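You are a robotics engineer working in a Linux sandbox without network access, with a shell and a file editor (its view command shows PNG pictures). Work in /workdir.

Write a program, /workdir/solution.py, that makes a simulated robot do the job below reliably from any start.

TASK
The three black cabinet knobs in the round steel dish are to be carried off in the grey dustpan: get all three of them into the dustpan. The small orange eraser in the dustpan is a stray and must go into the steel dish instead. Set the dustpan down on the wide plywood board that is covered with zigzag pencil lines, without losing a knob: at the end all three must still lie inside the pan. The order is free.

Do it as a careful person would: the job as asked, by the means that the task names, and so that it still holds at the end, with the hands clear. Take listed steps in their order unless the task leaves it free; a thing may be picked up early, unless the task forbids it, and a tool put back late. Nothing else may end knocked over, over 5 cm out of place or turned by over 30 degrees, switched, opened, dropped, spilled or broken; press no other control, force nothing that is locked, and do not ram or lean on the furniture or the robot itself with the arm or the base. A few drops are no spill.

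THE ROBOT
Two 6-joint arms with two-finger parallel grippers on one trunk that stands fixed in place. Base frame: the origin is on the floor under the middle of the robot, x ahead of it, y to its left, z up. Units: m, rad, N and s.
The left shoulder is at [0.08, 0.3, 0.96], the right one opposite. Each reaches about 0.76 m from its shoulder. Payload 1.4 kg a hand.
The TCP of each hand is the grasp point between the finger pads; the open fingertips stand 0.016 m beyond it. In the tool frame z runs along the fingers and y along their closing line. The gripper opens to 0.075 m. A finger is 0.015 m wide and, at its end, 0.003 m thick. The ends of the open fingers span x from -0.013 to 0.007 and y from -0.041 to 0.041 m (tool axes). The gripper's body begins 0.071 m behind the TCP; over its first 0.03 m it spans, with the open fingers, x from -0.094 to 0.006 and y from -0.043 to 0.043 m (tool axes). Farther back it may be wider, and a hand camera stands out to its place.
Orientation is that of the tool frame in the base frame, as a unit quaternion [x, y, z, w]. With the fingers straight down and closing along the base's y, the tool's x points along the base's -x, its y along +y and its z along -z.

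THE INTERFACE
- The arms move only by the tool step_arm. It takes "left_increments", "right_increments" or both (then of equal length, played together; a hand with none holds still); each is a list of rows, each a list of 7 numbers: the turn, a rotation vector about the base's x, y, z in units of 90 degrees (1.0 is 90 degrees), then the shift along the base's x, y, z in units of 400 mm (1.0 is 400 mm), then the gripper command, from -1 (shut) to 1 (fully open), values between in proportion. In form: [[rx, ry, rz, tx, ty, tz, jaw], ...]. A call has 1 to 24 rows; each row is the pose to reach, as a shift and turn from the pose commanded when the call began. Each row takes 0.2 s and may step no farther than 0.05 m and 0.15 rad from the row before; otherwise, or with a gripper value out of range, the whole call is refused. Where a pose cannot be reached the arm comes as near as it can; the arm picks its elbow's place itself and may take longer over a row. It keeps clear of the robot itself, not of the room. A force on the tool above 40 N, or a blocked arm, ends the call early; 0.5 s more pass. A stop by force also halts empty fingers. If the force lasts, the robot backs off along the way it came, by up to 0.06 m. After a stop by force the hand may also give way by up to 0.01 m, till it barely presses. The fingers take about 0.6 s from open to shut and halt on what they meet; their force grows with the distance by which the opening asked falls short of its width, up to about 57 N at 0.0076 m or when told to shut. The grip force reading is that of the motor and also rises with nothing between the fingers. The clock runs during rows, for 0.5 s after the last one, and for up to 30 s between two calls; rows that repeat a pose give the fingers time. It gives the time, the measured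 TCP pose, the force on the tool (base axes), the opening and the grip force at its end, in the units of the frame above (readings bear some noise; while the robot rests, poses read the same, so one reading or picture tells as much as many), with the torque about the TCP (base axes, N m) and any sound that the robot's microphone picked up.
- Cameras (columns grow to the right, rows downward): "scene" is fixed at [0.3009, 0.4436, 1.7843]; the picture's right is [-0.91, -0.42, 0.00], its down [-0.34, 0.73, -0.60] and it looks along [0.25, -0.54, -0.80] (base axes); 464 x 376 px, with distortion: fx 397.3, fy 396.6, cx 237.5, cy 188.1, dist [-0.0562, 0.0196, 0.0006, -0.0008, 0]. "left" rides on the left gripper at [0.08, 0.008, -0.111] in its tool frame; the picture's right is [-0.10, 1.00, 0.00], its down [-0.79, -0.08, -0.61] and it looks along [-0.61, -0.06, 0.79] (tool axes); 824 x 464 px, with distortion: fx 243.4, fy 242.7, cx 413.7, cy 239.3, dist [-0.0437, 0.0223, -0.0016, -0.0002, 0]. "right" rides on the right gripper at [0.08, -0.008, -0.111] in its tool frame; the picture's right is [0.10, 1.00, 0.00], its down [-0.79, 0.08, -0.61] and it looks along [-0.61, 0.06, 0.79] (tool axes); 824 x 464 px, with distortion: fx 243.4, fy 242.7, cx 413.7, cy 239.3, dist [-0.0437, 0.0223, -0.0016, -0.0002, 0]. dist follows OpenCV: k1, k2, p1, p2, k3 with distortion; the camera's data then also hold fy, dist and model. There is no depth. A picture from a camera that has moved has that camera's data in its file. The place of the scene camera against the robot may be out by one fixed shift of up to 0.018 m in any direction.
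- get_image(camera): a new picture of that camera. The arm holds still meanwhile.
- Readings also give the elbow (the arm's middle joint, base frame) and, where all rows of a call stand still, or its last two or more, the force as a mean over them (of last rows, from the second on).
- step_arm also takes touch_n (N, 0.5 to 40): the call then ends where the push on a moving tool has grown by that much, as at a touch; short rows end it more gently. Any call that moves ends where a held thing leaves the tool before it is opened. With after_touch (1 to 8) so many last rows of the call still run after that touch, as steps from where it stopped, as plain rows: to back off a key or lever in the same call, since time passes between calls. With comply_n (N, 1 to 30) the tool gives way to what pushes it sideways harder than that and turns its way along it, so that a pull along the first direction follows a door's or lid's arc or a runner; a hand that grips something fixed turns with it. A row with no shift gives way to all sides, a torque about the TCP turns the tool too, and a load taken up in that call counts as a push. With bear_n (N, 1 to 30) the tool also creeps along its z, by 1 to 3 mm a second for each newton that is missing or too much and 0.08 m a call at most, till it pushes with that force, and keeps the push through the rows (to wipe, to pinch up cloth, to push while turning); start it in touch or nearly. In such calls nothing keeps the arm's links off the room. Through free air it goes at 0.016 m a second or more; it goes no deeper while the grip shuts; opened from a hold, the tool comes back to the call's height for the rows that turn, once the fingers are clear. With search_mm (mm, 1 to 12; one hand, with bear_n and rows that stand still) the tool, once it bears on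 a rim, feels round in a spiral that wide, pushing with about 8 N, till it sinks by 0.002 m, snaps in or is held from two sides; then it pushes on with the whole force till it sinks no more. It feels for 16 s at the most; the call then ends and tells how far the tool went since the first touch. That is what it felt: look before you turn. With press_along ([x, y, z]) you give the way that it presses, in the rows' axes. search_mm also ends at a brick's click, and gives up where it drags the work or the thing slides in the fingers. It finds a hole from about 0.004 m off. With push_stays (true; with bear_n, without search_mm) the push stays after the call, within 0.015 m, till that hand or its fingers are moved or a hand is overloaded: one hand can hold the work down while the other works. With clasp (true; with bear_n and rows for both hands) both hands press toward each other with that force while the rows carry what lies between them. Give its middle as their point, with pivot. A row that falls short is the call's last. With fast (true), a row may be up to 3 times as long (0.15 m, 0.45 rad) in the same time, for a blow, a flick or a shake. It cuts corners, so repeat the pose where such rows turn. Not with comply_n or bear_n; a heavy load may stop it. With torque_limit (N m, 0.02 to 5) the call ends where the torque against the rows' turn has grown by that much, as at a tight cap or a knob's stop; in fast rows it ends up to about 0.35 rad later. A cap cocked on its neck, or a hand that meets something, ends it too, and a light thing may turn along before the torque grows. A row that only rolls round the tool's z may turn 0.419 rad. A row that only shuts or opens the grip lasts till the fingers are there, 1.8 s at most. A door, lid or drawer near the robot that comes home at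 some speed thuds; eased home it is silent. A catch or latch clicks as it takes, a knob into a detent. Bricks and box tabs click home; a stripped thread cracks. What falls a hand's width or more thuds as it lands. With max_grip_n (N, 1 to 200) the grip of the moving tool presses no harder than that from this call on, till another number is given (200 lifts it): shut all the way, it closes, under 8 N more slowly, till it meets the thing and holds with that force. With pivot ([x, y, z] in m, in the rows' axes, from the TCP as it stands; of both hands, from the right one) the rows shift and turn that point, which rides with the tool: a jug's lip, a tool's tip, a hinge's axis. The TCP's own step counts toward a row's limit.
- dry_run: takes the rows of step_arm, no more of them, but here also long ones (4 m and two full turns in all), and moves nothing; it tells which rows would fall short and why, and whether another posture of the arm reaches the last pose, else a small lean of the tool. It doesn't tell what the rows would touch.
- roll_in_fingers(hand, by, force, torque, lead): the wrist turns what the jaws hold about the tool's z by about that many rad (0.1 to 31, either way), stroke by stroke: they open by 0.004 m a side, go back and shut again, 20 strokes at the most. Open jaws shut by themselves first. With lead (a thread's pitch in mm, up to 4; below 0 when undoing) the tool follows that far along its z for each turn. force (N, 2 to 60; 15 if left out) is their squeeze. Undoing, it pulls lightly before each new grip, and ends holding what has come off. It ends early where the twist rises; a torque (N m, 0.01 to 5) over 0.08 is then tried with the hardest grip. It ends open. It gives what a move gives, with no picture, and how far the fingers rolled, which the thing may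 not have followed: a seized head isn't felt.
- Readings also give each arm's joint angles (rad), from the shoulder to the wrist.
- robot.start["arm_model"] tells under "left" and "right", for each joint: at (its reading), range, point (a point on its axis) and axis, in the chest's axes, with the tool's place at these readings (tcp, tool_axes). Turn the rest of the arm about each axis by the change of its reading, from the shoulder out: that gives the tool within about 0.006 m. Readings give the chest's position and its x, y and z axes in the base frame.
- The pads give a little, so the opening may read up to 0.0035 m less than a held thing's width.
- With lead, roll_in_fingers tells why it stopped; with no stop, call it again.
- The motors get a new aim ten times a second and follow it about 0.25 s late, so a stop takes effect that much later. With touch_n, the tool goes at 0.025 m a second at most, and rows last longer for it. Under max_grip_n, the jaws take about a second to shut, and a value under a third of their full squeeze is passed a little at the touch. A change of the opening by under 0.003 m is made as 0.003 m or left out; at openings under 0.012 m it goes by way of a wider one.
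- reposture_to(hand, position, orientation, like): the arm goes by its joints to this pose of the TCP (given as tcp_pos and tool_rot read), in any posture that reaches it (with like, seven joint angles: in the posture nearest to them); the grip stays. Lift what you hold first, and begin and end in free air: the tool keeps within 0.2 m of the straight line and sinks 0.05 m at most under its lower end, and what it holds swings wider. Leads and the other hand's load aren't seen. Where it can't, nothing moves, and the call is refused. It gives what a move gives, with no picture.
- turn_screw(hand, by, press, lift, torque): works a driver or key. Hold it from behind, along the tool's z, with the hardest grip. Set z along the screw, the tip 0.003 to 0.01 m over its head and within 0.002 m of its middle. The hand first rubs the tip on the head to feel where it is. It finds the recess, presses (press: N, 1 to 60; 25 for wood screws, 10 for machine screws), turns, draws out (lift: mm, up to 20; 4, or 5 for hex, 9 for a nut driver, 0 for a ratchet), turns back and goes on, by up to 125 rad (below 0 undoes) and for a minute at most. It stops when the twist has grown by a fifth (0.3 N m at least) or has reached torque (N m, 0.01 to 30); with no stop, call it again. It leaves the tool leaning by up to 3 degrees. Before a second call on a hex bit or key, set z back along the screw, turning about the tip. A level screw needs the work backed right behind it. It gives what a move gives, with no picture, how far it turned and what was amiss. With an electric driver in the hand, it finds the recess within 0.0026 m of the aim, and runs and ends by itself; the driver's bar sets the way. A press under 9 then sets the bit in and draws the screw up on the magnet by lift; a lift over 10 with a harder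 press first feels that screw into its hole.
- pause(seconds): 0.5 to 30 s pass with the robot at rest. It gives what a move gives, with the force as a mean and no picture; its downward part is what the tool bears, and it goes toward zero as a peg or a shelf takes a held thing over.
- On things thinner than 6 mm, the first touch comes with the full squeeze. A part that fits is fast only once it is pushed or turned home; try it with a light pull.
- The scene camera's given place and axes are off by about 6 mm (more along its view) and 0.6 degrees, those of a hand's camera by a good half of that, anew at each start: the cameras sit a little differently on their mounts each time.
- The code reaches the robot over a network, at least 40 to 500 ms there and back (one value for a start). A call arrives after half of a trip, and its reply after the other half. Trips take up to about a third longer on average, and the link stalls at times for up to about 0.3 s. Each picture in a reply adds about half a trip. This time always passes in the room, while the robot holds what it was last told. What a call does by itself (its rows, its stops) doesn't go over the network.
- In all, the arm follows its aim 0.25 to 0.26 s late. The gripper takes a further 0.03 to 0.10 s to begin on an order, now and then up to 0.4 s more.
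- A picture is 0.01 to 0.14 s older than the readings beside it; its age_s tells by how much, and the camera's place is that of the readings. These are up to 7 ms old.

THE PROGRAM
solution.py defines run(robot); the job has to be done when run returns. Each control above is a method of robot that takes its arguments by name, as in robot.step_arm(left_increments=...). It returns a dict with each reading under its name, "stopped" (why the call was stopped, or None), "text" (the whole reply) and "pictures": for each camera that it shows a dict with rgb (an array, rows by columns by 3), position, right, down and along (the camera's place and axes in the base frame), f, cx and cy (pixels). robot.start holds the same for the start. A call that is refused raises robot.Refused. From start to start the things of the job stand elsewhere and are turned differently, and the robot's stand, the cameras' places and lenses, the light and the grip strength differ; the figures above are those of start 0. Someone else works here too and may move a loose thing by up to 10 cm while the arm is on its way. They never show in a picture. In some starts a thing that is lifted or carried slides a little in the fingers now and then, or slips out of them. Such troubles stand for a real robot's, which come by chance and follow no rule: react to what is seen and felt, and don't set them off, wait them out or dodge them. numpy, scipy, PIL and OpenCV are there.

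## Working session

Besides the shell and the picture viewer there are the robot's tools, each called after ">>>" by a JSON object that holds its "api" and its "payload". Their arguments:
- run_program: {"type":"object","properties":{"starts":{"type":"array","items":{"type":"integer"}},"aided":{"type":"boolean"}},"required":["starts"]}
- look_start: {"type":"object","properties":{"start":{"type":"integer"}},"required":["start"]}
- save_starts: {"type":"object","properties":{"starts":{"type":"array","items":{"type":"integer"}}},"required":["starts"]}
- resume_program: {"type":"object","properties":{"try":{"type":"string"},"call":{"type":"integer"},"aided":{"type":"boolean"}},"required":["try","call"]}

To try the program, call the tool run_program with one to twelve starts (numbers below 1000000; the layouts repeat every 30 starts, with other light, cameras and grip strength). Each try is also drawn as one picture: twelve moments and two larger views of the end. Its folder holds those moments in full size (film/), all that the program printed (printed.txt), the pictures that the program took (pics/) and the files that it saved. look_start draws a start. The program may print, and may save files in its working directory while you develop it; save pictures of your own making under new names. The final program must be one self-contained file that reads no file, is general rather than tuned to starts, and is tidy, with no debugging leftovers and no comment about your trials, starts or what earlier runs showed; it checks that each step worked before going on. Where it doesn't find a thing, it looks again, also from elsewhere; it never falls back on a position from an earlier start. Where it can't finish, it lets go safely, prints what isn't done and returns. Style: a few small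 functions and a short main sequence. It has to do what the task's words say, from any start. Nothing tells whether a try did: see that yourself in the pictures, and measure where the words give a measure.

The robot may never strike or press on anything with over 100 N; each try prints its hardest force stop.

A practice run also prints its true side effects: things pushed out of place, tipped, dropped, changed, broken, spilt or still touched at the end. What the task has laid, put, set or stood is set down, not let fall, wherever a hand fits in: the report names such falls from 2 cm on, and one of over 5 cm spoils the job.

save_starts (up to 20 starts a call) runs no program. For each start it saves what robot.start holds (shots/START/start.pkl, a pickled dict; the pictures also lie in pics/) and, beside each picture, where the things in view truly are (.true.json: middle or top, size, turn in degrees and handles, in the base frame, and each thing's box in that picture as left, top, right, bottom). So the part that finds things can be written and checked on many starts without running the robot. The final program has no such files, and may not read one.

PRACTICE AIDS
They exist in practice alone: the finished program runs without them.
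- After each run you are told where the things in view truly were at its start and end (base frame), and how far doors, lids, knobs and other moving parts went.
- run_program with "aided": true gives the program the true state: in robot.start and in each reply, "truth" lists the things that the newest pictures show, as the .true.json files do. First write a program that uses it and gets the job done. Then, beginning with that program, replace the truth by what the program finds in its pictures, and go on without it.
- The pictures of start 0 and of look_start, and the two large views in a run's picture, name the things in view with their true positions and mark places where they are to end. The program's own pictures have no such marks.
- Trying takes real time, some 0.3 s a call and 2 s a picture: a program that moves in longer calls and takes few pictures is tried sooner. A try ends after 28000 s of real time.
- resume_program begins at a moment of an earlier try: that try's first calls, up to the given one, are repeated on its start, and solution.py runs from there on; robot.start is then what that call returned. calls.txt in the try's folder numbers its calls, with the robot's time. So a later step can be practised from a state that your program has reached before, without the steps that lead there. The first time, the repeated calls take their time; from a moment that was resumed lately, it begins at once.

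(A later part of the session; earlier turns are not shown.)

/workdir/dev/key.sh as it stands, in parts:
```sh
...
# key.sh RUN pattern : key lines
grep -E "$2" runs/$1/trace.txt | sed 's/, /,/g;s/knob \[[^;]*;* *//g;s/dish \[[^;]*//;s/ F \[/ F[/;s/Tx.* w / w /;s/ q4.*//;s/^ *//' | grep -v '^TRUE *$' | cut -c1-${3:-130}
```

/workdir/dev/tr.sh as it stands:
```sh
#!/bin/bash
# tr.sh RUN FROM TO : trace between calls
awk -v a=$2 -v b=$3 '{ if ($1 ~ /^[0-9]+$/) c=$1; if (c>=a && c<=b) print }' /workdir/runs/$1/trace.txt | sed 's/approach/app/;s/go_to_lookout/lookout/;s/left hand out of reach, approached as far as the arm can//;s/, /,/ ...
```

```bash
cd /workdir; dev/tr.sh 017_start12 135 330 170 | grep -v "/lower d\|/rise d" | sed 's/ F \[.*Tx [-0-9.]* w / w /' | tail -130
```

```text
217    LOOK [{'D': (0.85,48)}] err [0,0,-2] [-9,12,5] dish [606,260,900] y0 t0 1.7s
      FIND knob [489,200] -> [492,199,900] y210 t107 0.59;
218 248s l gather_strays/pick/app d [17,-17,-30] at [495,211,945] [-57,29] w 0.0481 q4 1.40  
219    LOOK [{'D': (0.86,38)}] err [0,1,-2] [-8,11,6] dish [606,259,900] y-6 t0 1.9s
      FIND knob [489,200] -> [493,198,900] y210 t107 0.61;
      LOWERED [0,-1,1]
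224 254s l gather_strays/pick/grip d [0,0,0] at [497,200,908] [-56,29] w 0.0244 q4 1.51  
227    LOOK [{'D': (0.89,43)}] err [-1,1,-3] [-8,14,6] dish [607,259,900] y-4 t0 1.6s
      TRUE knob [497,194,979] y125 t90
228 259s l gather_strays/put/put/app/travel d [64,-142,1] at [561,63,983] [-24,38] w 0.0244 q4 0.92  
229    LOOK [{'D': (0.94,18)}] err [-1,1,-3] [-11,11,7] dish [607,258,900] y-4 t0 1.6s
      TRUE knob [563,57,992] y156 t91
230 260s l gather_strays/put/put/app d [18,-10,-41] at [577,53,940] [-25,36] w 0.0244 q4 0.89  
231    LOOK [{'D': (0.93,14)}] err [-1,1,-4] [-11,9,7] dish [607,258,900] y-4 t0 1.5s
      TRUE knob [578,49,947] y156 t90
      LOWERED [1,-1,-1]
      TRUE knob [587,43,916] y155 t90
239 268s l gather_strays/put/put/release/grip d [0,0,0] at [584,50,906] [-25,37] w 0.0392 q4 0.99  
242 274s l gather_strays/survey/lookout d [-139,167,120] at [443,219,1094] [-8,25] w 0.0751 q4 0.86  
243    LOOK [{'D': (0.88,48)}] err [0,0,-2] [-12,5,4] dish [607,260,900] y-4 t0 1.4s
      TRUE knob [583,39,912] y165 t108
      FIND knob  -> [577,46,900] y240 t107 0.63;
      FIND eraser  -> [586,242,914] y-13 t0 1.00;
244 276s l gather_strays/step_aside d [-23,142,-6] at [419,360,1094] [0,24] w 0.0751 q4 1.04  
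245 278s r gather_strays/survey/lookout d [30,0,9] at [448,-362,1097] [0,25] w 0.0751 q4 0.87  
246    LOOK [{'B': (0.91,29),'P': (0.93,167)}] err [0,-1,-2] [8,11,14] board [579,-293,900] y95 t0 pan [564,-292,917] y-17 t0 1.7s
      FIND knob  -> [539,-285,921] y0 t0 0.81; [587,-301,921] y0 t0 0.75;
247 280s r gather_strays/survey/lookout d [-8,158,-8] at [440,-200,1092] [9,24] w 0.0751 q4 0.85  
248    LOOK [{'B': (0.85,24),'P': (0.9,182)}] err [0,-1,-2] [-2,17,15] board [578,-292,900] y95 t0 pan [564,-292,917] y-17 t0 1.6s
      FIND knob  -> [540,-283,921] y0 t0 0.77; [589,-300,921] y0 t0 0.75; [571,41,900] y240 t107 0.73;
      GRIP knob [571,41,900] slant 0.45 [0,0,10] open 48 cost 0.3
249 284s r gather_strays/pick/app/travel d [122,222,-121] at [562,21,974] [58,47] w 0.0481 q4 0.87  
250    LOOK [] err [-1,-1,-2] [0,15,14] board? [578,-292,900] y95 t0 pan? [564,-292,917] y-17 t0 2.1s
      FIND knob [571,41] -> [580,55,900] y0 t180 0.81;
252 289s r gather_strays/survey/lookout d [-115,-380,103] at [448,-355,1086] [2,24] w 0.0751 q4 0.90  
253    LOOK [{'B': (0.93,24),'P': (0.93,159)}] err [-1,0,-2] [9,10,16] board [579,-294,900] y94 t0 pan [564,-293,917] y-17 t0 1.5s
      FIND knob  -> [539,-286,921] y0 t0 0.79; [587,-303,921] y0 t0 0.73;
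254 292s r gather_strays/survey/lookout d [-7,153,3] at [439,-203,1094] [9,25] w 0.0751 q4 0.87  
255    LOOK [{'B': (0.85,24),'P': (0.88,183)}] err [-1,-2,0] [-1,18,12] board [579,-294,900] y94 t0 pan [564,-293,917] y-17 t0 1.6s
      FIND knob  -> [540,-285,921] y0 t0 0.77; [589,-301,921] y0 t0 0.75; [572,42,900] y240 t107 0.71;
      GRIP knob [572,42,900] slant 0.30 [0,0,10] open 48 cost 0.4
256 296s r gather_strays/pick/app/travel d [121,230,-124] at [558,23,968] [50,45] w 0.0481 q4 0.94  
257    LOOK [] err [-1,-1,-2] [1,15,13] board? [579,-294,900] y94 t0 pan? [564,-293,917] y-17 t0 1.6s
      FIND knob [572,42] -> [582,56,900] y240 t107 0.71;
259 302s r gather_strays/survey/lookout d [-112,-383,100] at [449,-355,1087] [1,24] w 0.0751 q4 0.88  
260    LOOK [{'B': (0.94,23),'P': (0.93,161)}] err [-1,-1,-2] [9,10,14] board [579,-295,900] y94 t0 pan [564,-294,917] y-17 t0 2.1s
      FIND knob  -> [539,-286,921] y0 t0 0.80; [587,-303,921] y0 t0 0.76;
261 305s r gather_strays/survey/lookout d [-9,154,2] at [440,-203,1091] [8,24] w 0.0751 q4 0.86  
262    LOOK [{'B': (0.84,24),'P': (0.89,183)}] err [0,-2,0] [-1,18,12] board [578,-293,900] y95 t0 pan [564,-293,917] y-17 t0 2.5s
      FIND knob  -> [540,-285,921] y0 t0 0.77; [589,-301,921] y0 t0 0.74; [572,42,900] y240 t107 0.70;
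      GRIP knob [572,42,900] slant 0.45 [0,0,10] open 48 cost 0.3
263 310s r gather_strays/pick/app/travel d [124,228,-122] at [563,23,971] [58,49] w 0.0481 q4 0.95  
264    LOOK [] err [-1,-1,-2] [1,15,13] board? [578,-293,900] y95 t0 pan? [564,-293,917] y-17 t0 1.6s
      FIND knob [572,42] -> [581,58,900] y0 t180 0.76;
266 315s r gather_strays/survey/lookout d [-116,-382,102] at [448,-357,1087] [2,24] w 0.0751 q4 0.89  
267    LOOK [{'B': (0.92,23),'P': (0.93,159)}] err [-1,-1,-2] [8,10,15] board [579,-295,900] y95 t0 pan [564,-294,917] y-17 t0 1.7s
      FIND knob  -> [539,-286,921] y0 t0 0.80; [587,-303,921] y0 t0 0.76;
268 318s r gather_strays/survey/lookout d [-8,155,2] at [439,-202,1091] [7,24] w 0.0751 q4 0.85  
269    LOOK [{'B': (0.85,24),'P': (0.9,183)}] err [-1,-2,0] [-1,18,13] board [579,-293,900] y95 t0 pan [564,-292,917] y-17 t0 2.6s
      FIND knob  -> [540,-284,921] y0 t0 0.79; [589,-301,921] y0 t0 0.76; [571,42,900] y240 t107 0.72;
      GRIP knob [571,42,900] slant 0.45 [3,-2,10] open 48 cost 1.0
270 323s r gather_strays/pick/app/travel d [127,225,-123] at [566,20,973] [59,49] w 0.0481 q4 0.93  
271    LOOK [] err [-1,-1,-1] [2,15,13] board? [579,-293,900] y95 t0 pan? [564,-292,917] y-17 t0 1.5s
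      FIND knob [571,42] -> [582,59,900] y0 t180 0.75;
273 328s r gather_strays/survey/lookout d [-119,-380,102] at [448,-356,1085] [2,24] w 0.0751 q4 0.90  
274    LOOK [{'B': (0.94,22),'P': (0.93,159)}] err [-1,0,-2] [8,9,14] board [578,-295,900] y95 t0 pan [564,-294,917] y-17 t0 1.8s
      FIND knob  -> [539,-287,921] y0 t0 0.79; [588,-303,921] y0 t0 0.75;
275 331s r gather_strays/survey/lookout d [-8,155,4] at [437,-202,1093] [9,24] w 0.0751 q4 0.86  
276    LOOK [{'B': (0.86,24),'P': (0.88,183)}] err [0,-1,-2] [-3,17,13] board [578,-293,900] y95 t0 pan [563,-293,917] y-17 t0 1.7s
      FIND knob  -> [540,-284,921] y0 t0 0.78; [589,-300,921] y0 t0 0.74; [570,40,900] y240 t107 0.72;
277 334s r gather_strays/step_aside d [-18,-155,-1] at [423,-361,1082] [-2,23] w 0.0751 q4 1.06  
278 335s l gather_strays/survey/lookout d [20,-140,-4] at [438,219,1093] [-9,25] w 0.0751 q4 0.92  
279    LOOK [{'D': (0.89,45)}] err [0,0,-2] [-13,4,5] dish [606,256,900] y-4 t0 1.9s
      FIND knob  -> [576,43,900] y240 t107 0.65;
      FIND eraser  -> [585,239,914] y-13 t0 0.97;
280 338s l gather_strays/step_aside d [-17,140,-3] at [422,361,1088] [1,23] w 0.0751 q4 1.04  
281 339s r gather_strays/survey/lookout d [27,0,8] at [448,-361,1096] [0,25] w 0.0751 q4 0.87  
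282    LOOK [{'B': (0.89,30),'P': (0.93,167)}] err [-1,-1,-2] [7,11,14] board [579,-294,900] y95 t0 pan [564,-293,917] y-17 t0 2.0s
      FIND knob  -> [539,-286,921] y0 t0 0.80; [588,-302,921] y0 t0 0.74;
283 342s r gather_strays/survey/lookout d [-7,159,-8] at [441,-198,1090] [9,24] w 0.0751 q4 0.85  
284    LOOK [{'B': (0.85,21),'P': (0.89,182)}] err [0,-1,-2] [-4,17,15] board [579,-293,900] y95 t0 pan [563,-293,917] y-17 t0 1.8s
      FIND knob  -> [540,-284,921] y0 t0 0.78; [589,-300,921] y0 t0 0.74; [569,41,900] y240 t107 0.71;
      GRIP knob [569,41,900] slant 0.45 [0,0,10] open 48 cost 0.3
285 346s r gather_strays/pick/app/travel d [120,220,-119] at [558,23,971] [59,47] w 0.0481 q4 0.91  
286    LOOK [] err [-1,-1,-2] [1,15,15] board? [579,-293,900] y95 t0 pan? [563,-293,917] y-17 t0 1.8s
      FIND knob [569,41] -> [581,57,900] y0 t180 0.79;
288 351s r gather_strays/survey/lookout d [-113,-382,101] at [449,-356,1085] [2,24] w 0.0751 q4 0.90  
289    LOOK [{'B': (0.93,24),'P': (0.93,158)}] err [-1,-1,-2] [8,10,16] board [579,-294,900] y95 t0 pan [564,-293,918] y-17 t0 2.0s
      FIND knob  -> [539,-286,921] y0 t0 0.80; [587,-302,921] y0 t0 0.74;
290 354s r gather_strays/survey/lookout d [-8,154,4] at [439,-204,1089] [8,24] w 0.0751 q4 0.88  
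291    LOOK [{'B': (0.87,18),'P': (0.88,183)}] err [-1,-2,0] [-1,18,13] board [579,-293,900] y95 t0 pan [564,-292,918] y-17 t0 2.0s
      FIND knob  -> [540,-284,921] y0 t0 0.77; [589,-301,921] y0 t0 0.73; [571,43,900] y240 t107 0.70;
      GRIP knob [571,43,900] slant 0.30 [0,0,10] open 48 cost 0.4
292 358s r gather_strays/pick/app/travel d [119,232,-120] at [561,24,974] [50,46] w 0.0481 q4 0.92  
293    LOOK [] err [-1,-1,-1] [2,15,14] board? [579,-293,900] y95 t0 pan? [564,-292,918] y-17 t0 1.3s
      FIND knob [571,43] -> [582,58,900] y240 t107 0.71;
295 363s r gather_strays/survey/lookout d [-113,-385,101] at [446,-357,1085] [2,24] w 0.0751 q4 0.91  
296    LOOK [{'B': (0.94,22),'P': (0.93,159)}] err [-1,-1,-2] [10,10,15] board [578,-294,900] y95 t0 pan [564,-293,918] y-17 t0 1.5s
      FIND knob  -> [539,-286,921] y0 t0 0.80; [588,-302,921] y0 t0 0.75;
297 366s r gather_strays/survey/lookout d [-6,155,4] at [441,-203,1091] [7,24] w 0.0751 q4 0.85  
298    LOOK [{'B': (0.83,22),'P': (0.89,183)}] err [0,-1,-2] [-2,18,14] board [578,-293,900] y95 t0 pan [563,-292,918] y-17 t0 2.6s
      FIND knob  -> [539,-283,921] y0 t0 0.77; [588,-300,921] y0 t0 0.75; [570,42,900] y240 t107 0.68;
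      GRIP knob [570,42,900] slant 0.45 [0,0,10] open 48 cost 0.3
299 371s r gather_strays/pick/app/travel d [121,227,-121] at [561,21,973] [59,47] w 0.0481 q4 0.88  
300    LOOK [] err [-1,-1,-1] [2,15,15] board? [578,-293,900] y95 t0 pan? [563,-292,918] y-17 t0 1.8s
      FIND knob [570,42] -> [581,57,900] y0 t180 0.79;
302 376s r gather_strays/survey/lookout d [-114,-380,103] at [448,-355,1086] [1,24] w 0.0751 q4 0.91  
303    LOOK [{'B': (0.92,24),'P': (0.94,159)}] err [-1,-1,-2] [9,10,17] board [579,-294,900] y95 t0 pan [564,-293,918] y-17 t0 2.3s
      FIND knob  -> [539,-286,921] y0 t0 0.80; [587,-302,921] y0 t0 0.74;
304 379s r gather_strays/survey/lookout d [-7,154,3] at [438,-201,1090] [8,24] w 0.0751 q4 0.88  
305    LOOK [{'B': (0.87,19),'P': (0.88,183)}] err [-1,-1,-1] [-3,18,14] board [579,-293,900] y95 t0 pan [563,-293,918] y-17 t0 1.7s
      FIND knob  -> [539,-283,921] y0 t0 0.77; [589,-300,921] y0 t0 0.73; [570,41,900] y240 t107 0.69;
      GRIP knob [570,41,900] slant 0.15 [-2,3,10] open 48 cost 1.6
306 383s r gather_strays/pick/app/travel d [114,232,-119] at [553,28,974] [42,44] w 0.0481 q4 0.94  
307    LOOK [] err [-1,-1,-1] [1,15,15] board? [579,-293,900] y95 t0 pan? [563,-293,918] y-17 t0 1.4s
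      FIND knob [570,41] -> [583,57,900] y240 t107 0.70;
309 388s r gather_strays/survey/lookout d [-104,-388,102] at [449,-357,1089] [1,24] w 0.0751 q4 0.87  
310    LOOK [{'B': (0.9,24),'P': (0.93,162)}] err [-1,-1,-2] [9,10,16] board [579,-294,900] y95 t0 pan [564,-293,918] y-17 t0 1.5s
      FIND knob  -> [539,-286,921] y0 t0 0.79; [587,-302,921] y0 t0 0.74;
311 391s r gather_strays/survey/lookout d [-9,156,1] at [440,-200,1091] [9,24] w 0.0751 q4 0.86  
312    LOOK [{'B': (0.88,19),'P': (0.9,183)}] err [-1,-2,0] [-1,17,13] board [579,-294,900] y95 t0 pan [564,-293,918] y-17 t0 1.7s
      FIND knob  -> [540,-285,921] y0 t0 0.77; [589,-301,921] y0 t0 0.74; [572,43,900] y240 t107 0.70;
313 394s r gather_strays/step_aside d [-20,-156,-1] at [422,-360,1085] [-1,23] w 0.0751 q4 1.06  
314 396s l gather_strays/survey/lookout d [17,-141,2] at [439,219,1093] [-9,25] w 0.0751 q4 0.92  
315    LOOK [{'D': (0.9,46)}] err [0,0,-2] [-14,4,5] dish [606,256,900] y-4 t0 1.8s
      FIND knob  -> [576,43,900] y240 t107 0.64;
      FIND eraser  -> [585,239,914] y-10 t0 0.96;
316 399s l gather_strays/step_aside d [-18,141,-2] at [421,359,1085] [1,23] w 0.0751 q4 1.08  
317 400s l step_aside d [-1,1,5] at [420,359,1086] [-1,23] w 0.0751 q4 1.08  
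318 400s r step_aside d [-2,0,5] at [421,-360,1089] [0,24] w 0.0751 q4 1.06  
```

```bash
cd /workdir; dev/tr.sh 017_start12 113 216 150 | sed 's/ Tx [-0-9.]* w / w /; s/ q4.*//; s/LOOK.*err/LOOK err/' | grep -v "/rise d" | head -150
```

```text
113 128s l put/put/cross_gap/travel d [-26,-11,-1] at [568,89,976] [-23,37] F [2,0,0] w 0.0211
114 129s l put/put/cross_gap/travel d [4,131,1] at [571,222,977] [-9,36] F [8,-2,2] w 0.0211
115 130s l put/put/app/travel d [-37,22,6] at [535,241,986] [-7,36] F [9,-2,3] w 0.0211
116    LOOK err [0,0,-1] [-15,0,1] dish [567,241,900] y2 t0 pan [559,37,900] y0 t0 2.1s
      TRUE eraser [543,234,985] y-7 t0
117 132s l put/put/app d [19,2,-34] at [551,243,966] [-6,37] F [-2,-1,2] w 0.0211
118    LOOK err [0,0,-1] [-15,-1,1] dish [567,242,900] y2 t0 pan [560,37,900] y0 t0 1.4s
      TRUE eraser [559,238,964] y-6 t1
119 134s l put/put/lower d [8,-1,-29] at [558,242,935] [-6,36] F [-3,0,1] w 0.0211
120 134s l put/put/lower d [1,0,-9] at [561,241,929] [-7,37] F [0,0,2] w 0.0211
121 135s l put/put/lower d [-1,0,-5] at [560,242,923] [-7,37] F [-4,1,0] w 0.0211
122 136s l put/put/lower d [-1,0,-4] at [562,241,923] [-7,37] F [2,0,4] w 0.0211
123 137s l put/put/lower d [-3,0,-4] at [562,241,922] [-7,37] F [-3,1,2] w 0.0211
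124 138s l put/put/lower d [-3,0,-4] at [562,241,922] [-7,37] F [1,0,3] w 0.0211
125 139s l put/put/lower d [-3,1,-4] at [562,241,922] [-7,37] F [-1,1,4] w 0.0211
      LOWERED [3,0,1]
      TRUE eraser [571,236,920] y-6 t0
127 141s l put/put/release/grip d [0,0,0] at [561,238,922] [-8,37] F [-2,0,4] w 0.0359
131 146s l survey/lookout d [-121,-18,119] at [443,223,1096] [-8,25] F [-3,2,-4] w 0.0751
132    LOOK err [0,0,-2] [-13,0,5] dish [569,240,900] y2 t0 pan [558,36,900] y-1 t0 2.4s
      FIND knob  -> [533,36,903] y0 t0 0.78; [583,35,903] y0 t0 0.76; [499,198,900] y180 t107 0.60;
      FIND eraser  -> [564,240,914] y-7 t0 1.00;
      GRIP knob [499,198,900] slant 0.30 [0,0,10] open 48 cost 23.3
133 149s l step_aside d [-22,136,-4] at [423,358,1092] [1,24] F [2,0,1] w 0.0751
134 150s r survey/lookout d [4,0,-8] at [440,-199,1091] [8,24] F [-7,-2,-6] w 0.0751
135    LOOK err [0,0,0] [0,0,0]  1.5s
      SEARCH pan True pan [561,31,900] y0 t0
      SEARCH board True board [581,-299,900] y94 t0 pan [561,31,900] y0 t0
136 155s r take_pan/app/travel d [114,110,-96] at [555,-91,987] [0,38] F [-6,-4,-3] w 0.0344
137    LOOK err [0,-3,-4] [-6,15,21] board [584,-288,900] y95 t0 pan [553,40,900] y1 t0 1.9s
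138 156s r take_pan/app d [17,10,-24] at [574,-79,970] [3,40] F [0,1,2] w 0.0344
139    LOOK err [0,-2,-4] [-7,17,23] board [584,-288,900] y95 t0 pan [553,41,900] y2 t0 1.3s
140 158s r take_pan/reached/lower d [4,0,-27] at [577,-76,940] [2,37] F [-5,-2,0] w 0.0344
141 159s r take_pan/reached/lower d [0,-2,-8] at [577,-78,926] [2,36] F [8,5,2] w 0.0344
      LOWERED [0,1,-2]
143 161s r take_pan/grip d [0,0,0] at [577,-78,925] [2,36] F [4,3,2] w 0.0026
147    LOOK err [0,-2,-4] [-6,19,23] board [583,-289,900] y95 t0 pan? [553,40,940] y1 t0 1.5s
      TRUE knob [588,34,953] y10 t1; knob [537,35,953] y-23 t1; pan [600,34,969] y-180 t1
148 167s r carry_pan d [-9,-57,4] at [569,-132,969] [1,37] F [11,5,0] w 0.0026
149    LOOK err [-1,-1,-4] [-6,19,22] board [584,-290,900] y95 t0 pan? [553,-14,940] y-1 t0 1.5s
      TRUE knob [586,-21,962] y6 t2; knob [535,-16,962] y-27 t2; pan [598,-22,978] y176 t2
150 169s r carry_pan d [-5,-58,-4] at [565,-190,966] [-1,38] F [5,2,-4] w 0.0026
151    LOOK err [0,-1,-4] [-3,19,21] board [583,-290,900] y95 t0 pan? [553,-70,940] y-4 t0 1.5s
      TRUE knob [586,-78,961] y4 t2; knob [536,-72,961] y-30 t2; pan [598,-80,977] y174 t2
152 172s r carry_pan d [-7,-56,-1] at [556,-246,967] [-5,38] F [7,3,-1] w 0.0026
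153    LOOK err [1,-1,-3] [-1,20,17] board [582,-291,900] y95 t0 pan? [555,-125,940] y-7 t0 1.5s
      TRUE knob [585,-135,963] y0 t2; knob [535,-125,962] y-33 t2; pan [597,-138,979] y170 t3
154 174s r carry_pan d [-4,-55,-2] at [554,-301,964] [-8,37] F [7,0,-1] w 0.0026
155    LOOK err [1,0,-3] [2,20,15] board [581,-292,900] y95 t0 pan? [556,-181,940] y-10 t0 1.9s
      TRUE knob [587,-190,960] y-3 t2; knob [537,-178,960] y-36 t2; pan [598,-193,977] y168 t3
156 176s r carry_pan d [-6,-56,1] at [548,-354,966] [-11,38] F [8,0,-2] w 0.0026
157    LOOK err [1,0,-3] [5,18,13] board [581,-293,900] y95 t0 pan? [558,-237,940] y-14 t0 1.6s
      TRUE knob [586,-244,961] y-5 t2; knob [537,-230,961] y-38 t2; pan [597,-248,977] y165 t2
158 178s r carry_pan d [-4,-59,-1] at [545,-414,975] [-14,39] F [-4,1,-4] w 0.0026
159    LOOK err [1,1,-3] [5,17,12] board [580,-294,900] y94 t0 pan? [561,-294,940] y-17 t0 1.5s
      TRUE knob [589,-305,973] y-9 t3; knob [541,-288,971] y-42 t3; pan [600,-309,990] y162 t4
160 180s r carry_pan/lower d [1,1,-21] at [544,-415,955] [-17,37] F [-7,0,-5] w 0.0026
161 181s r carry_pan/lower d [1,2,-8] at [546,-413,952] [-17,37] F [2,-1,0] w 0.0026
162 182s r carry_pan/lower d [-1,0,-6] at [544,-413,944] [-18,37] F [2,0,-1] w 0.0026
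163 182s r carry_pan/lower d [1,0,-4] at [544,-413,942] [-17,36] F [4,0,0] w 0.0026
164 183s r carry_pan/lower d [1,0,-4] at [546,-413,942] [-17,37] F [1,-1,0] w 0.0026
165 184s r carry_pan/lower d [-1,0,-4] at [546,-413,942] [-17,37] F [3,-2,4] w 0.0026
166 185s r carry_pan/lower d [-2,0,-4] at [548,-414,941] [-18,37] F [4,0,6] w 0.003
167 186s r carry_pan/lower d [-3,0,-4] at [547,-414,941] [-18,37] F [1,-1,4] w 0.0026
168 187s r carry_pan/lower d [-2,1,-4] at [547,-414,941] [-18,37] F [2,0,6] w 0.0026
169 188s r carry_pan/lower d [-2,1,-4] at [547,-415,941] [-18,37] F [0,1,3] w 0.0026
      LOWERED [2,-1,-2]
      TRUE knob [591,-307,934] y-9 t0; knob [543,-289,934] y-42 t0; pan [602,-311,950] y162 t0
171 191s r carry_pan/release/grip d [0,0,0] at [547,-415,942] [-18,37] F [0,0,0] w 0.0337
174 195s r survey/lookout d [-93,52,100] at [450,-364,1089] [-1,24] F [-4,0,-5] w 0.0751
175    LOOK err [0,0,-2] [7,11,12] board [580,-294,900] y94 t0 pan [564,-293,917] y-17 t1 2.7s
      TRUE knob [590,-307,934] y-9 t0; knob [543,-290,934] y-42 t0
176 197s r gather_strays/survey/lookout d [1,4,-2] at [450,-359,1091] [0,24] F [-7,1,-6] w 0.0751
177    LOOK err [0,0,-2] [7,11,12] board [579,-294,900] y94 t0 pan [564,-293,917] y-17 t1 1.5s
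      FIND knob  -> [539,-285,921] y0 t0 0.79; [587,-302,921] y0 t0 0.74;
178 200s r gather_strays/survey/lookout d [-9,159,-1] at [439,-202,1090] [9,24] F [-7,-3,-5] w 0.0751
179    LOOK err [0,-1,-1] [-2,17,13] board [579,-293,900] y95 t0 pan [564,-292,917] y-17 t0 2.3s
      FIND knob  -> [541,-284,921] y0 t0 0.78; [589,-300,920] y0 t0 0.75;
180 202s r gather_strays/survey/lookout d [-40,-75,40] at [419,-247,1109] [-3,23] F [8,3,7] w 0.0751
181    LOOK err [0,-1,-1] [1,18,16] board [579,-293,900] y95 t0 pan [564,-292,917] y-17 t0 1.7s
      FIND knob  -> [541,-284,920] y0 t0 0.79; [589,-301,920] y0 t0 0.69;
182 206s r gather_strays/survey/lookout d [53,145,-50] at [469,-102,1065] [17,25] F [-8,-4,-6] w 0.0751
183    LOOK err [0,-3,-1] [-5,21,13] board [579,-291,900] y95 t0 pan [564,-290,917] y-17 t0 2.1s
      FIND knob  -> [589,-299,921] y0 t0 0.78; [541,-283,921] y0 t0 0.78;
184 209s r gather_strays/step_aside d [-50,-254,26] at [420,-360,1081] [0,23] F [-3,2,-5] w 0.0751
185 211s l gather_strays/survey/lookout d [16,-137,-2] at [434,221,1093] [-9,25] F [-6,2,-6] w 0.0751
186    LOOK err [0,0,-2] [-13,1,5] dish [570,240,900] y2 t0 1.5s
      FIND knob  -> [498,198,900] y180 t107 0.63;
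      FIND eraser  -> [564,239,914] y-7 t0 1.00;
      GRIP knob [498,198,900] slant 0.45 [1,-3,10] open 48 cost 20.5
187 214s l gather_strays/pick/app/travel d [47,-34,-120] at [480,189,977] [12,29] F [-5,2,-1] w 0.0481
188    LOOK err [1,0,-1] [-5,1,4] dish [569,240,900] y2 t0 1.4s
      FIND knob [498,198] -> [497,199,900] y180 t107 0.57;
189 215s l gather_strays/pick/app d [16,4,-34] at [496,192,945] [14,29] F [5,-2,6] w 0.0481
190    LOOK err [1,-1,-1] [-3,2,3] dish [569,241,900] y2 t0 1.6s
      FIND knob [498,198] -> [497,200,900] y180 t107 0.59;
191 217s l gather_strays/pick/reached/lower d [6,5,-22] at [497,192,943] [12,29] F [-3,-4,13] w 0.0481
192 218s l gather_strays/pick/reached/lower d [5,5,-22] at [510,198,912] [11,29] F [0,-2,6] w 0.0477
193 219s l gather_strays/pick/reached/lower d [-8,-2,-4] at [508,196,907] [13,30] F [-5,2,4] w 0.0477
      LOWERED [6,0,-3]
      TRUE knob [492,190,912] y122 t108; eraser [595,233,927] y-11 t46; dish [605,255,921] y2 t0
195 221s l gather_strays/pick/grip d [0,0,0] at [507,201,907] [15,30] F [0,0,7] w 0.0281
199    LOOK err [1,0,-1] [-4,2,3] dish! [569,241,900] y2 t0 1.6s
      TRUE knob [489,192,975] y132 t108; eraser [596,237,920] y-10 t0; dish [605,256,921] y2 t0
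200 226s l gather_strays/put_back/travel d [0,0,1] at [507,203,973] [15,30] F [3,-2,-1] w 0.0281
201 228s l gather_strays/put_back/lower d [-1,-2,-30] at [508,202,950] [14,30] F [4,-2,2] w 0.0281
202 229s l gather_strays/put_back/lower d [-1,0,-28] at [506,202,926] [14,30] F [-2,1,1] w 0.0281
203 230s l gather_strays/put_back/lower d [1,0,-13] at [506,202,915] [15,30] F [1,-1,2] w 0.0281
204 231s l gather_strays/put_back/lower d [0,-1,-5] at [507,201,910] [15,30] F [1,0,2] w 0.0281
205 232s l gather_strays/put_back/lower d [0,1,-4] at [507,202,907] [15,30] F [-1,0,2] w 0.0281
206 233s l gather_strays/put_back/lower d [-1,0,-4] at [507,202,907] [15,30] F [2,-1,5] w 0.0281
207 234s l gather_strays/put_back/lower d [-1,0,-4] at [507,201,907] [14,30] F [3,0,7] w 0.0281
208 235s l gather_strays/put_back/lower d [0,1,-4] at [507,201,907] [14,30] F [2,-1,8] w 0.0281
209 236s l gather_strays/put_back/lower d [0,0,-4] at [507,201,906] [15,30] F [-4,2,9] w 0.0281
      LOWERED [1,0,0]
      TRUE knob [490,193,912] y131 t108
211 238s l gather_strays/put_back/release/grip d [0,0,0] at [510,198,907] [13,31] F [-4,0,8] w 0.0429
214 242s l gather_strays/survey/lookout d [-71,22,121] at [442,220,1095] [-8,25] F [-4,0,-4] w 0.0751
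215    LOOK err [0,0,-2] [-8,1,4] dish? [569,241,900] y2 t0 2.1s
      SEARCH dish True dish [606,261,900] y0 t0
      FIND knob  -> [489,200,900] y210 t107 0.62;
      FIND eraser  -> [586,244,914] y-12 t0 1.00;
      GRIP knob [489,200,900] slant -0.75 [0,0,10] open 48 cost 0.9
216 246s l gather_strays/pick/app/travel d [35,7,-124] at [477,223,975] [-55,29] F [3,-1,3] w 0.0481
```

```bash
cd /workdir; for s in 23 26; do echo == $s; cat runs/017_start$s/printed.txt | tail -5; grep -E "GRIP|TRUE|FIND knob  |pick/grip|SEARCH" runs/017_start$s/trace.txt | sed 's/, /,/g;s/^ *//;s/ F \[.*Tx [-0-9.]* w / w /' | cut -c1-150 | tail -42; done
```

```text
== 23
TEST DROP 0.05 [([-26, 28, 26], 0), ([49, -68, 46], 54), ([24, 3, 26], 0)]
Not done: only 2 of 3 knobs are seen in the dustpan and 1 of 1 eraser in the dish
calls 265 real 422s lost 0 picks 4 backs 0 searches 4 far 20
TRUE eraser [541,239,986] y-7 t1
TRUE eraser [557,240,960] y-7 t0
TRUE eraser [568,237,920] y-7 t0
FIND knob  -> [569,46,903] y0 t0 0.83; [524,33,903] y0 t0 0.80;
FIND knob  -> [570,47,903] y0 t0 0.80; [525,34,903] y0 t0 0.79;
FIND knob  -> [570,47,903] y0 t0 0.84;
FIND knob  -> [525,33,903] y0 t0 0.83; [570,47,903] y0 t0 0.80;
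SEARCH pan True pan [557,29,900] y1 t0
SEARCH board True board [666,-354,900] y168 t0 pan [556,31,900] y1 t0
TRUE knob [570,36,957] y-29 t0; knob [526,23,957] y-23 t0; pan [597,27,973] y-180 t1
TRUE knob [573,-24,963] y-32 t2; knob [528,-34,962] y-26 t2; pan [599,-35,979] y177 t2
TRUE knob [574,-90,961] y-35 t2; knob [529,-99,960] y-29 t2; pan [600,-103,976] y174 t2
TRUE knob [582,-155,960] y-38 t2; knob [536,-161,959] y-32 t2; pan [607,-169,976] y171 t2
TRUE knob [594,-220,969] y-41 t2; knob [548,-223,967] y-34 t2; pan [618,-234,985] y169 t3
TRUE knob [620,-286,958] y-44 t2; knob [574,-288,957] y-37 t2; pan [644,-302,975] y166 t2
TRUE knob [654,-351,958] y-47 t2; knob [608,-350,958] y-41 t2; pan [676,-369,974] y163 t2
TRUE knob [655,-355,934] y-47 t1; knob [609,-354,935] y-41 t1; pan [678,-371,950] y163 t0
TRUE knob [655,-355,934] y-47 t0; knob [609,-354,934] y-41 t0
FIND knob  -> [614,-354,914] y0 t0 0.65; [660,-355,914] y0 t0 0.66;
FIND knob  -> [613,-355,915] y0 t0 0.64; [658,-356,915] y0 t0 0.62;
FIND knob  -> [658,-356,916] y0 t0 0.70; [613,-356,915] y0 t0 0.74;
FIND knob  -> [613,-358,914] y0 t0 0.79; [659,-358,915] y0 t0 0.77; [597,165,900] y0 t0 0.67;
FIND knob  -> None
FIND knob  -> None
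FIND knob  -> None
FIND knob  -> None
FIND knob  -> [613,-355,915] y0 t0 0.64; [659,-355,915] y0 t0 0.62;
FIND knob  -> [612,-355,915] y0 t0 0.64; [658,-355,915] y0 t0 0.61;
FIND knob  -> [613,-356,915] y0 t0 0.71; [658,-357,915] y0 t0 0.69;
FIND knob  -> [614,-357,915] y0 t0 0.79; [659,-356,915] y0 t0 0.76; [595,165,900] y0 t0 0.66;
FIND knob  -> None
FIND knob  -> None
FIND knob  -> None
FIND knob  -> None
FIND knob  -> [612,-355,915] y0 t0 0.67; [658,-356,915] y0 t0 0.60;
FIND knob  -> [613,-357,915] y0 t0 0.66; [659,-358,915] y0 t0 0.64;
FIND knob  -> [613,-355,915] y0 t0 0.71; [657,-355,915] y0 t0 0.66;
FIND knob  -> [613,-358,915] y0 t0 0.79; [658,-357,915] y0 t0 0.78; [592,162,900] y0 t0 0.66;
FIND knob  -> None
FIND knob  -> None
FIND knob  -> None
FIND knob  -> None
== 26
TEST DROP 0.05 [([35, -65, 12], 0), ([-27, -23, 26], 0), ([22, 5, 26], 0)]
The pan slipped out of the fingers.
The pan slipped out of the fingers.
Not done: only 2 of 3 knobs are seen in the dustpan and 1 of 1 eraser in the dish
calls 297 real 533s lost 0 picks 4 backs 0 searches 5 far 10
TRUE knob [585,28,916] y-67 t0; knob [558,-15,916] y-24 t0; pan [593,18,932] y-180 t0
TRUE knob [583,25,916] y-67 t0; knob [557,-19,916] y-24 t0; pan [591,14,932] y-179 t0
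SEARCH pan True board [575,-265,900] y81 t0 pan [551,22,901] y2 t0
TRUE knob [585,17,953] y-66 t2; knob [559,-27,952] y-24 t2; pan [591,6,969] y-179 t2; board [570,-279,909] y80 t0
TRUE knob [581,-23,961] y-70 t2; knob [553,-65,959] y-27 t2; pan [587,-33,977] y178 t3
TRUE knob [583,-73,964] y-73 t3; knob [552,-114,961] y-30 t3; pan [588,-85,980] y175 t3
TRUE knob [583,-123,963] y-76 t3; knob [550,-162,961] y-33 t3; pan [587,-135,978] y172 t3
TRUE knob [584,-171,963] y-79 t3; knob [549,-208,961] y-37 t3; pan [588,-183,979] y168 t3
TRUE knob [586,-222,963] y-83 t3; knob [548,-257,961] y-40 t3; pan [588,-234,979] y165 t3
TRUE knob [585,-273,964] y-86 t3; knob [545,-306,962] y-43 t3; pan [587,-286,980] y162 t3
TRUE knob [586,-278,935] y-86 t1; knob [547,-310,935] y-43 t1; pan [589,-290,951] y162 t1
TRUE knob [587,-278,934] y-86 t0; knob [547,-310,934] y-43 t0; pan [589,-289,950] y162 t0
FIND knob  -> [553,-302,925] y0 t0 0.78; [591,-269,926] y0 t0 0.72;
FIND knob  -> [551,-305,926] y0 t0 0.79; [591,-272,926] y0 t0 0.75;
FIND knob  -> [552,-304,926] y0 t0 0.80; [591,-270,926] y0 t0 0.69;
FIND knob  -> [552,-301,926] y0 t0 0.78; [591,-269,926] y0 t0 0.77;
FIND knob  -> None
FIND knob  -> [601,167,900] y0 t0 0.52;
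GRIP knob [601,167,900] slant -0.45 [-2,-3,5] open 44 cost 17.5
FIND knob  -> None
FIND knob  -> None
FIND knob  -> None
FIND knob  -> None
FIND knob  -> [554,-304,925] y0 t0 0.80; [593,-272,926] y0 t0 0.71;
FIND knob  -> [552,-307,925] y0 t0 0.80; [591,-274,926] y0 t0 0.77;
FIND knob  -> [553,-306,925] y0 t0 0.77; [592,-272,926] y0 t0 0.71;
FIND knob  -> [592,-270,925] y0 t0 0.75; [553,-303,925] y0 t0 0.75;
FIND knob  -> None
FIND knob  -> [600,168,900] y0 t0 0.56;
GRIP knob [600,168,900] slant -0.45 [-2,-3,5] open 44 cost 19.5
FIND knob  -> None
FIND knob  -> None
FIND knob  -> None
FIND knob  -> None
FIND knob  -> [554,-305,925] y0 t0 0.80; [593,-272,925] y0 t0 0.71;
FIND knob  -> [552,-307,925] y0 t0 0.79; [591,-274,925] y0 t0 0.77;
FIND knob  -> [553,-306,925] y0 t0 0.75; [592,-273,925] y0 t0 0.71;
FIND knob  -> [553,-304,925] y0 t0 0.78; [592,-271,925] y0 t0 0.75;
FIND knob  -> None
FIND knob  -> None
FIND knob  -> None
FIND knob  -> None
```

```bash
cd /workdir; for s in 21; do echo == $s; cat runs/017_start$s/printed.txt | tail -5; grep -E "GRIP|TRUE|pick/grip|SEARCH|release" runs/017_start$s/trace.txt | sed 's/, /,/g;s/^ *//;s/ F \[.*Tx [-0-9.]* w / w /' | cut -c1-150 | tail -70; done; ls runs/017_start21
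```

```text
== 21
TEST DROP -0.048 [([-31, 25, 26], 0), ([-58, -63, 12], 0), ([19, 0, 26], 0)]
The knob slipped out of the fingers.
calls 252 real 394s lost 0 picks 6 backs 0 searches 4 far 1
TRUE knob [590,315,926] y0 t0; knob [590,265,926] y0 t0; knob [640,290,926] y0 t0; pan [648,80,932] y-180 t0; eraser [650,150,909] y0 t0; dish [615,29
SEARCH pan True pan [615,87,900] y0 t0
SEARCH dish True dish [624,294,900] y0 t0 pan [615,87,900] y0 t0
GRIP knob [597,271,914] slant 0.60 [0,0,5] open 44 cost 1.9
TRUE knob [640,290,927] y0 t0
18 19s l pick/grip d [0,0,0] at [595,266,920] [30,33] w 0.0297 q4 0.96  
TRUE knob [591,266,979] y0 t4
TRUE knob [590,315,927] y0 t0; knob [572,217,954] y-39 t1
TRUE knob [563,227,912] y0 t0; knob [639,290,926] y0 t0
GRIP knob [569,230,900] slant -1.20 [0,0,5] open 44 cost 23.6
GRIP knob [598,319,914] slant -0.60 [-2,-3,5] open 44 cost 4.0
TRUE knob [640,289,926] y0 t0
48 46s l pick/grip d [0,0,0] at [596,312,922] [-32,33] w 0.0297 q4 0.96  
TRUE knob [589,313,974] y-1 t3
TRUE knob [567,87,975] y10 t3
TRUE knob [576,84,970] y9 t5
TRUE knob [588,81,917] y9 t3
66 62s l put/put/release/grip d [0,0,0] at [594,80,911] [-22,38] w 0.0446 q4 0.98  
TRUE knob [588,80,916] y9 t0; pan [648,79,932] y-180 t0; eraser [650,149,909] y0 t0
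GRIP knob [568,229,900] slant -1.05 [-3,-1,5] open 44 cost 23.5
GRIP knob [646,291,914] slant 0.00 [0,0,5] open 44 cost 0.0
TRUE knob [623,264,926] y0 t0
GRIP knob [569,229,900] slant -1.20 [0,0,5] open 44 cost 23.6
GRIP knob [630,264,914] slant 0.00 [0,0,5] open 44 cost 0.0
83 82s l pick/grip d [0,0,0] at [628,264,920] [-4,36] w 0.0297 q4 0.97  
TRUE knob [624,265,977] y0 t2
TRUE knob [547,41,990] y-23 t1
TRUE knob [568,29,952] y-24 t2
TRUE knob [576,23,917] y-24 t2
100 97s l put/put/release/grip d [0,0,0] at [576,29,914] [-28,38] w 0.0446 q4 0.96  
TRUE knob [587,78,916] y9 t0; knob [575,21,916] y-24 t0; pan [647,77,932] y-180 t0; eraser [649,148,909] y0 t0
GRIP knob [568,231,900] slant -1.20 [0,0,5] open 44 cost 23.4
GRIP eraser [645,151,903] slant 0.15 [0,0,7] open 39 cost 0.1
TRUE knob [576,21,916] y-24 t0; eraser [650,147,909] y0 t0
114 112s l pick/grip d [0,0,0] at [651,145,911] [-7,45] w 0.0212 q4 0.95  
TRUE knob [589,79,916] y9 t0; knob [577,22,916] y-24 t0; pan [648,78,932] y180 t0; eraser [652,144,972] y-7 t3
TRUE eraser [590,286,985] y-1 t1
TRUE eraser [602,288,967] y-1 t1
TRUE eraser [613,290,920] y-1 t1
134 129s l put/put/release/grip d [0,0,0] at [614,292,921] [-1,45] w 0.0361 q4 1.43  
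TRUE eraser [613,290,920] y-1 t0
GRIP knob [568,229,900] slant -1.05 [0,0,5] open 44 cost 23.4
SEARCH pan True pan [604,80,900] y2 t0
SEARCH board True board [676,-253,900] y87 t0 pan [603,80,900] y1 t0
TRUE knob [589,78,958] y10 t1; knob [577,21,956] y-24 t1; pan [648,77,974] y-179 t2
TRUE knob [587,25,967] y6 t2; knob [573,-31,965] y-27 t2; pan [647,21,984] y177 t3
TRUE knob [590,-30,963] y3 t2; knob [572,-86,961] y-30 t2; pan [649,-38,979] y174 t2
TRUE knob [593,-84,959] y1 t2; knob [573,-139,957] y-33 t2; pan [651,-94,975] y172 t2
TRUE knob [600,-141,961] y-3 t3; knob [577,-194,959] y-36 t3; pan [658,-154,978] y168 t3
TRUE knob [610,-192,967] y-5 t3; knob [585,-245,965] y-38 t3; pan [667,-209,984] y166 t3
TRUE knob [630,-249,964] y-9 t3; knob [601,-300,962] y-42 t3; pan [686,-269,982] y163 t3
TRUE knob [634,-253,936] y-8 t1; knob [606,-304,935] y-42 t1; pan [691,-272,952] y163 t1
180 174s r carry_pan/release/grip d [0,0,0] at [638,-378,942] [-17,52] w 0.0338 q4 1.37  
TRUE knob [635,-253,934] y-8 t0; knob [606,-304,934] y-42 t0; pan [691,-272,950] y163 t0
GRIP knob [567,229,900] slant 1.05 [3,-2,5] open 44 cost 11.5
207 205s l gather_strays/pick/grip d [0,0,0] at [572,230,909] [52,41] w 0.0299 q4 0.96  
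TRUE knob [567,224,971] y0 t7; eraser [616,289,920] y3 t0; dish [617,289,921] y3 t0
TRUE knob [557,67,990] y-76 t2
TRUE knob [571,51,947] y-78 t0
TRUE knob [583,45,913] y-78 t0
224 220s l gather_strays/put/put/release/grip d [0,0,0] at [586,46,906] [-26,42] w 0.0446 q4 1.12  
TRUE knob [583,45,912] y-78 t0
GRIP knob [581,48,900] slant 0.00 [0,0,5] open 44 cost 0.0
243 242s r gather_strays/pick/grip d [0,0,0] at [591,51,910] [34,50] w 0.0285 q4 0.96  
TRUE knob [583,45,990] y-76 t2
TRUE knob [595,-206,995] y-111 t3
TRUE knob [593,-212,935] y25 t108
calls.txt
film
film.png
log2.pkl
pics
printed.txt
solution.py
trace.txt
```

```bash
cd /workdir; dev/tr.sh 017_start21 236 260 260; tail -15 runs/017_start21/calls.txt | cut -c1-250
```

```text
236 236s r gather_strays/pick/reached/lower d [6,-1,-22] at [593,52,923] [34,50] F [-1,0,3] Tx -0.04 w 0.0437 q4 0.90  
237 237s r gather_strays/pick/reached/lower d [-2,-3,-12] at [592,50,911] [33,49] F [2,2,3] Tx 0.01 w 0.0437 q4 0.92  
238 238s r gather_strays/pick/reached/lower d [-1,-1,-4] at [592,50,910] [33,49] F [5,4,6] Tx -0.01 w 0.0437 q4 0.94  
239 239s r gather_strays/pick/reached/lower d [-1,-1,-4] at [592,50,910] [34,49] F [-1,0,5] Tx 0.03 w 0.0437 q4 0.94  
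240 240s r gather_strays/pick/reached/lower d [-1,-1,-4] at [592,50,910] [34,49] F [6,4,7] Tx 0.05 w 0.0437 q4 0.95  
241 240s r gather_strays/pick/reached/lower d [-1,-1,-4] at [592,50,910] [34,50] F [2,2,7] Tx 0.15 w 0.0437 q4 0.96  
      LOWERED [1,1,5]
243 242s r gather_strays/pick/grip d [0,0,0] at [591,51,910] [34,50] F [-4,-3,3] Tx 0.09 w 0.0285 q4 0.96  
244 243s r gather_strays/pick/rise d [0,0,79] at [588,43,959] [33,48] F [-6,-4,-4] Tx 0.1 w 0.0285 q4 0.72  
245 244s r gather_strays/pick/rise d [3,8,30] at [592,50,983] [33,51] F [-7,-4,-4] Tx 0.06 w 0.0285 q4 0.65  
246 245s r gather_strays/pick/rise d [0,1,6] at [593,51,989] [34,51] F [-1,-1,-2] Tx 0.03 w 0.0285 q4 0.64  
247    LOOK [{'B': (0.85,21)}] err [-1,1,-3] [23,1,-1] board [673,-255,900] y86 t0 pan? [656,-259,917] y-16 t0 1.3s
      TRUE knob [583,45,990] y-76 t2
248 248s r gather_strays/put/put/app/travel d [15,-252,7] at [607,-201,995] [10,50] F [9,2,2] Tx 0.01 w 0.0285 q4 1.33  
249    LOOK [{'P': (0.85,118)}] err [0,-1,0] [24,-1,1] board? [672,-255,900] y86 t0 pan [655,-258,917] y-17 t0 1.3s
      TRUE knob [595,-206,995] y-111 t3
250 249s r gather_strays/put/put/app d [17,2,-34] at [612,-203,1001] [10,52] F [-2,0,-1] Tx -0.06 w 0.0 q4 1.34 stopped in row 1 (right hand): the held thing left the tool; the commanded pose is now the measured one ['stopped in row 1 (right hand): the held th
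251 251s r gather_strays/survey/lookout d [-169,1,91] at [443,-201,1087] [9,24] F [5,1,2] Tx 0.0 w 0.075 q4 0.89  
252    LOOK [{'P': (0.93,181)}] err [-1,0,0] [19,-7,-3] board? [672,-255,900] y86 t0 pan [659,-257,917] y-16 t0 1.6s
      TRUE knob [593,-212,935] y25 t108
      FIND knob  -> [640,-251,921] y0 t0 0.78; [613,-303,920] y0 t0 0.73; [599,-210,920] y90 t107 0.65;
238 237.9 s step_arm
239 238.7 s step_arm
240 239.5 s step_arm
241 240.3 s step_arm
242 240.4 s get_image
243 241.9 s step_arm
244 243.3 s step_arm
245 244.3 s step_arm
246 245.1 s step_arm
247 245.2 s get_image
248 247.7 s step_arm
249 247.8 s get_image
250 248.8 s step_arm
251 250.8 s step_arm
252 250.9 s get_image
```

```bash
cd /workdir; grep -n "slipped" runs/01[15]_start*/printed.txt
```

```text
runs/011_start103/printed.txt:1:The knob slipped out of the fingers.
runs/011_start103/printed.txt:2:The knob slipped out of the fingers.
runs/015_start116/printed.txt:1:The knob slipped out of the fingers.
runs/015_start117/printed.txt:1:The knob slipped out of the fingers.
runs/015_start122/printed.txt:1:The knob slipped out of the fingers.
```

```bash
cd /workdir; grep -h "" /dev/null; for f in runs/0{08,09,10,11,12,13,14,15,16,17}_start*/trace.txt; do grep -H "held thing left" $f 2>/dev/null | sed 's/runs\///;s/\/trace.txt//;s/ F \[.*stopped in row \([0-9]*\).*/ row \1/;s/, /,/g' | cut -c1-150; done
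```

```text
008_start11:18 23s l pick/rise d [0,0,52] at [545,216,970] [-44,29] row 3
008_start12:149 177s r carry_pan/travel d [-3,-60,0] at [577,-173,1005] [3,43] row 5
008_start15:20 25s l pick/grip d [0,0,0] at [549,167,920] [27,29] row 1
008_start15:21 27s l pick/rise d [0,0,52] at [549,165,975] [26,29] row 3
008_start15:93 120s l pick/rise d [-1,0,49] at [592,191,973] [-12,30] row 3
008_start16:21 30s l put/approach/travel d [-7,-169,-3] at [546,31,976] [-21,37] row 9
008_start17:21 23s l put/approach/travel d [15,-206,0] at [542,160,962] [-34,31] row 6
008_start9:21 26s l put/approach/travel d [6,-210,2] at [548,140,965] [-32,32] row 7
009_start3:80 86s l pick/grip d [0,0,0] at [641,290,923] [-2,36] row 1
009_start3:94 105s l pick/rise d [0,0,50] at [662,289,945] [-2,41] row 3
010_start15:77 94s l put/cross_gap/cross_gap/travel d [-9,-127,-1] at [561,39,991] [-28,38] row 3
010_start20:62 77s l put/lower d [-3,1,-4] at [588,35,912] [-26,42] row 1
011_start103:21 33s l pick/rise d [0,0,51] at [537,210,956] [33,28] row 3
011_start103:71 103s l pick/rise d [5,-1,14] at [538,260,961] [-48,28] row 1
013_start15:18 24s l pick/pick/rise d [0,0,51] at [534,165,961] [37,28] row 3
015_start116:18 26s l pick/rise d [0,0,53] at [530,207,972] [40,29] row 3
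015_start117:88 122s l pick/rise d [0,0,52] at [589,248,972] [-6,29] row 3
015_start122:20 24s l pick/rise d [0,0,51] at [542,212,966] [33,29] row 3
017_start21:250 249s r gather_strays/put/put/approach d [17,2,-34] at [612,-203,1001] [10,52] row 1
017_start26:26 31s l put/lower d [-2,0,-10] at [618,167,946] [-13,37] row 1
017_start26:164 186s r carry_pan/rise d [9,7,20] at [583,-86,971] [5,38] row 3
017_start26:181 203s r carry_pan d [-8,-48,5] at [583,-94,974] [6,38] row 1
```

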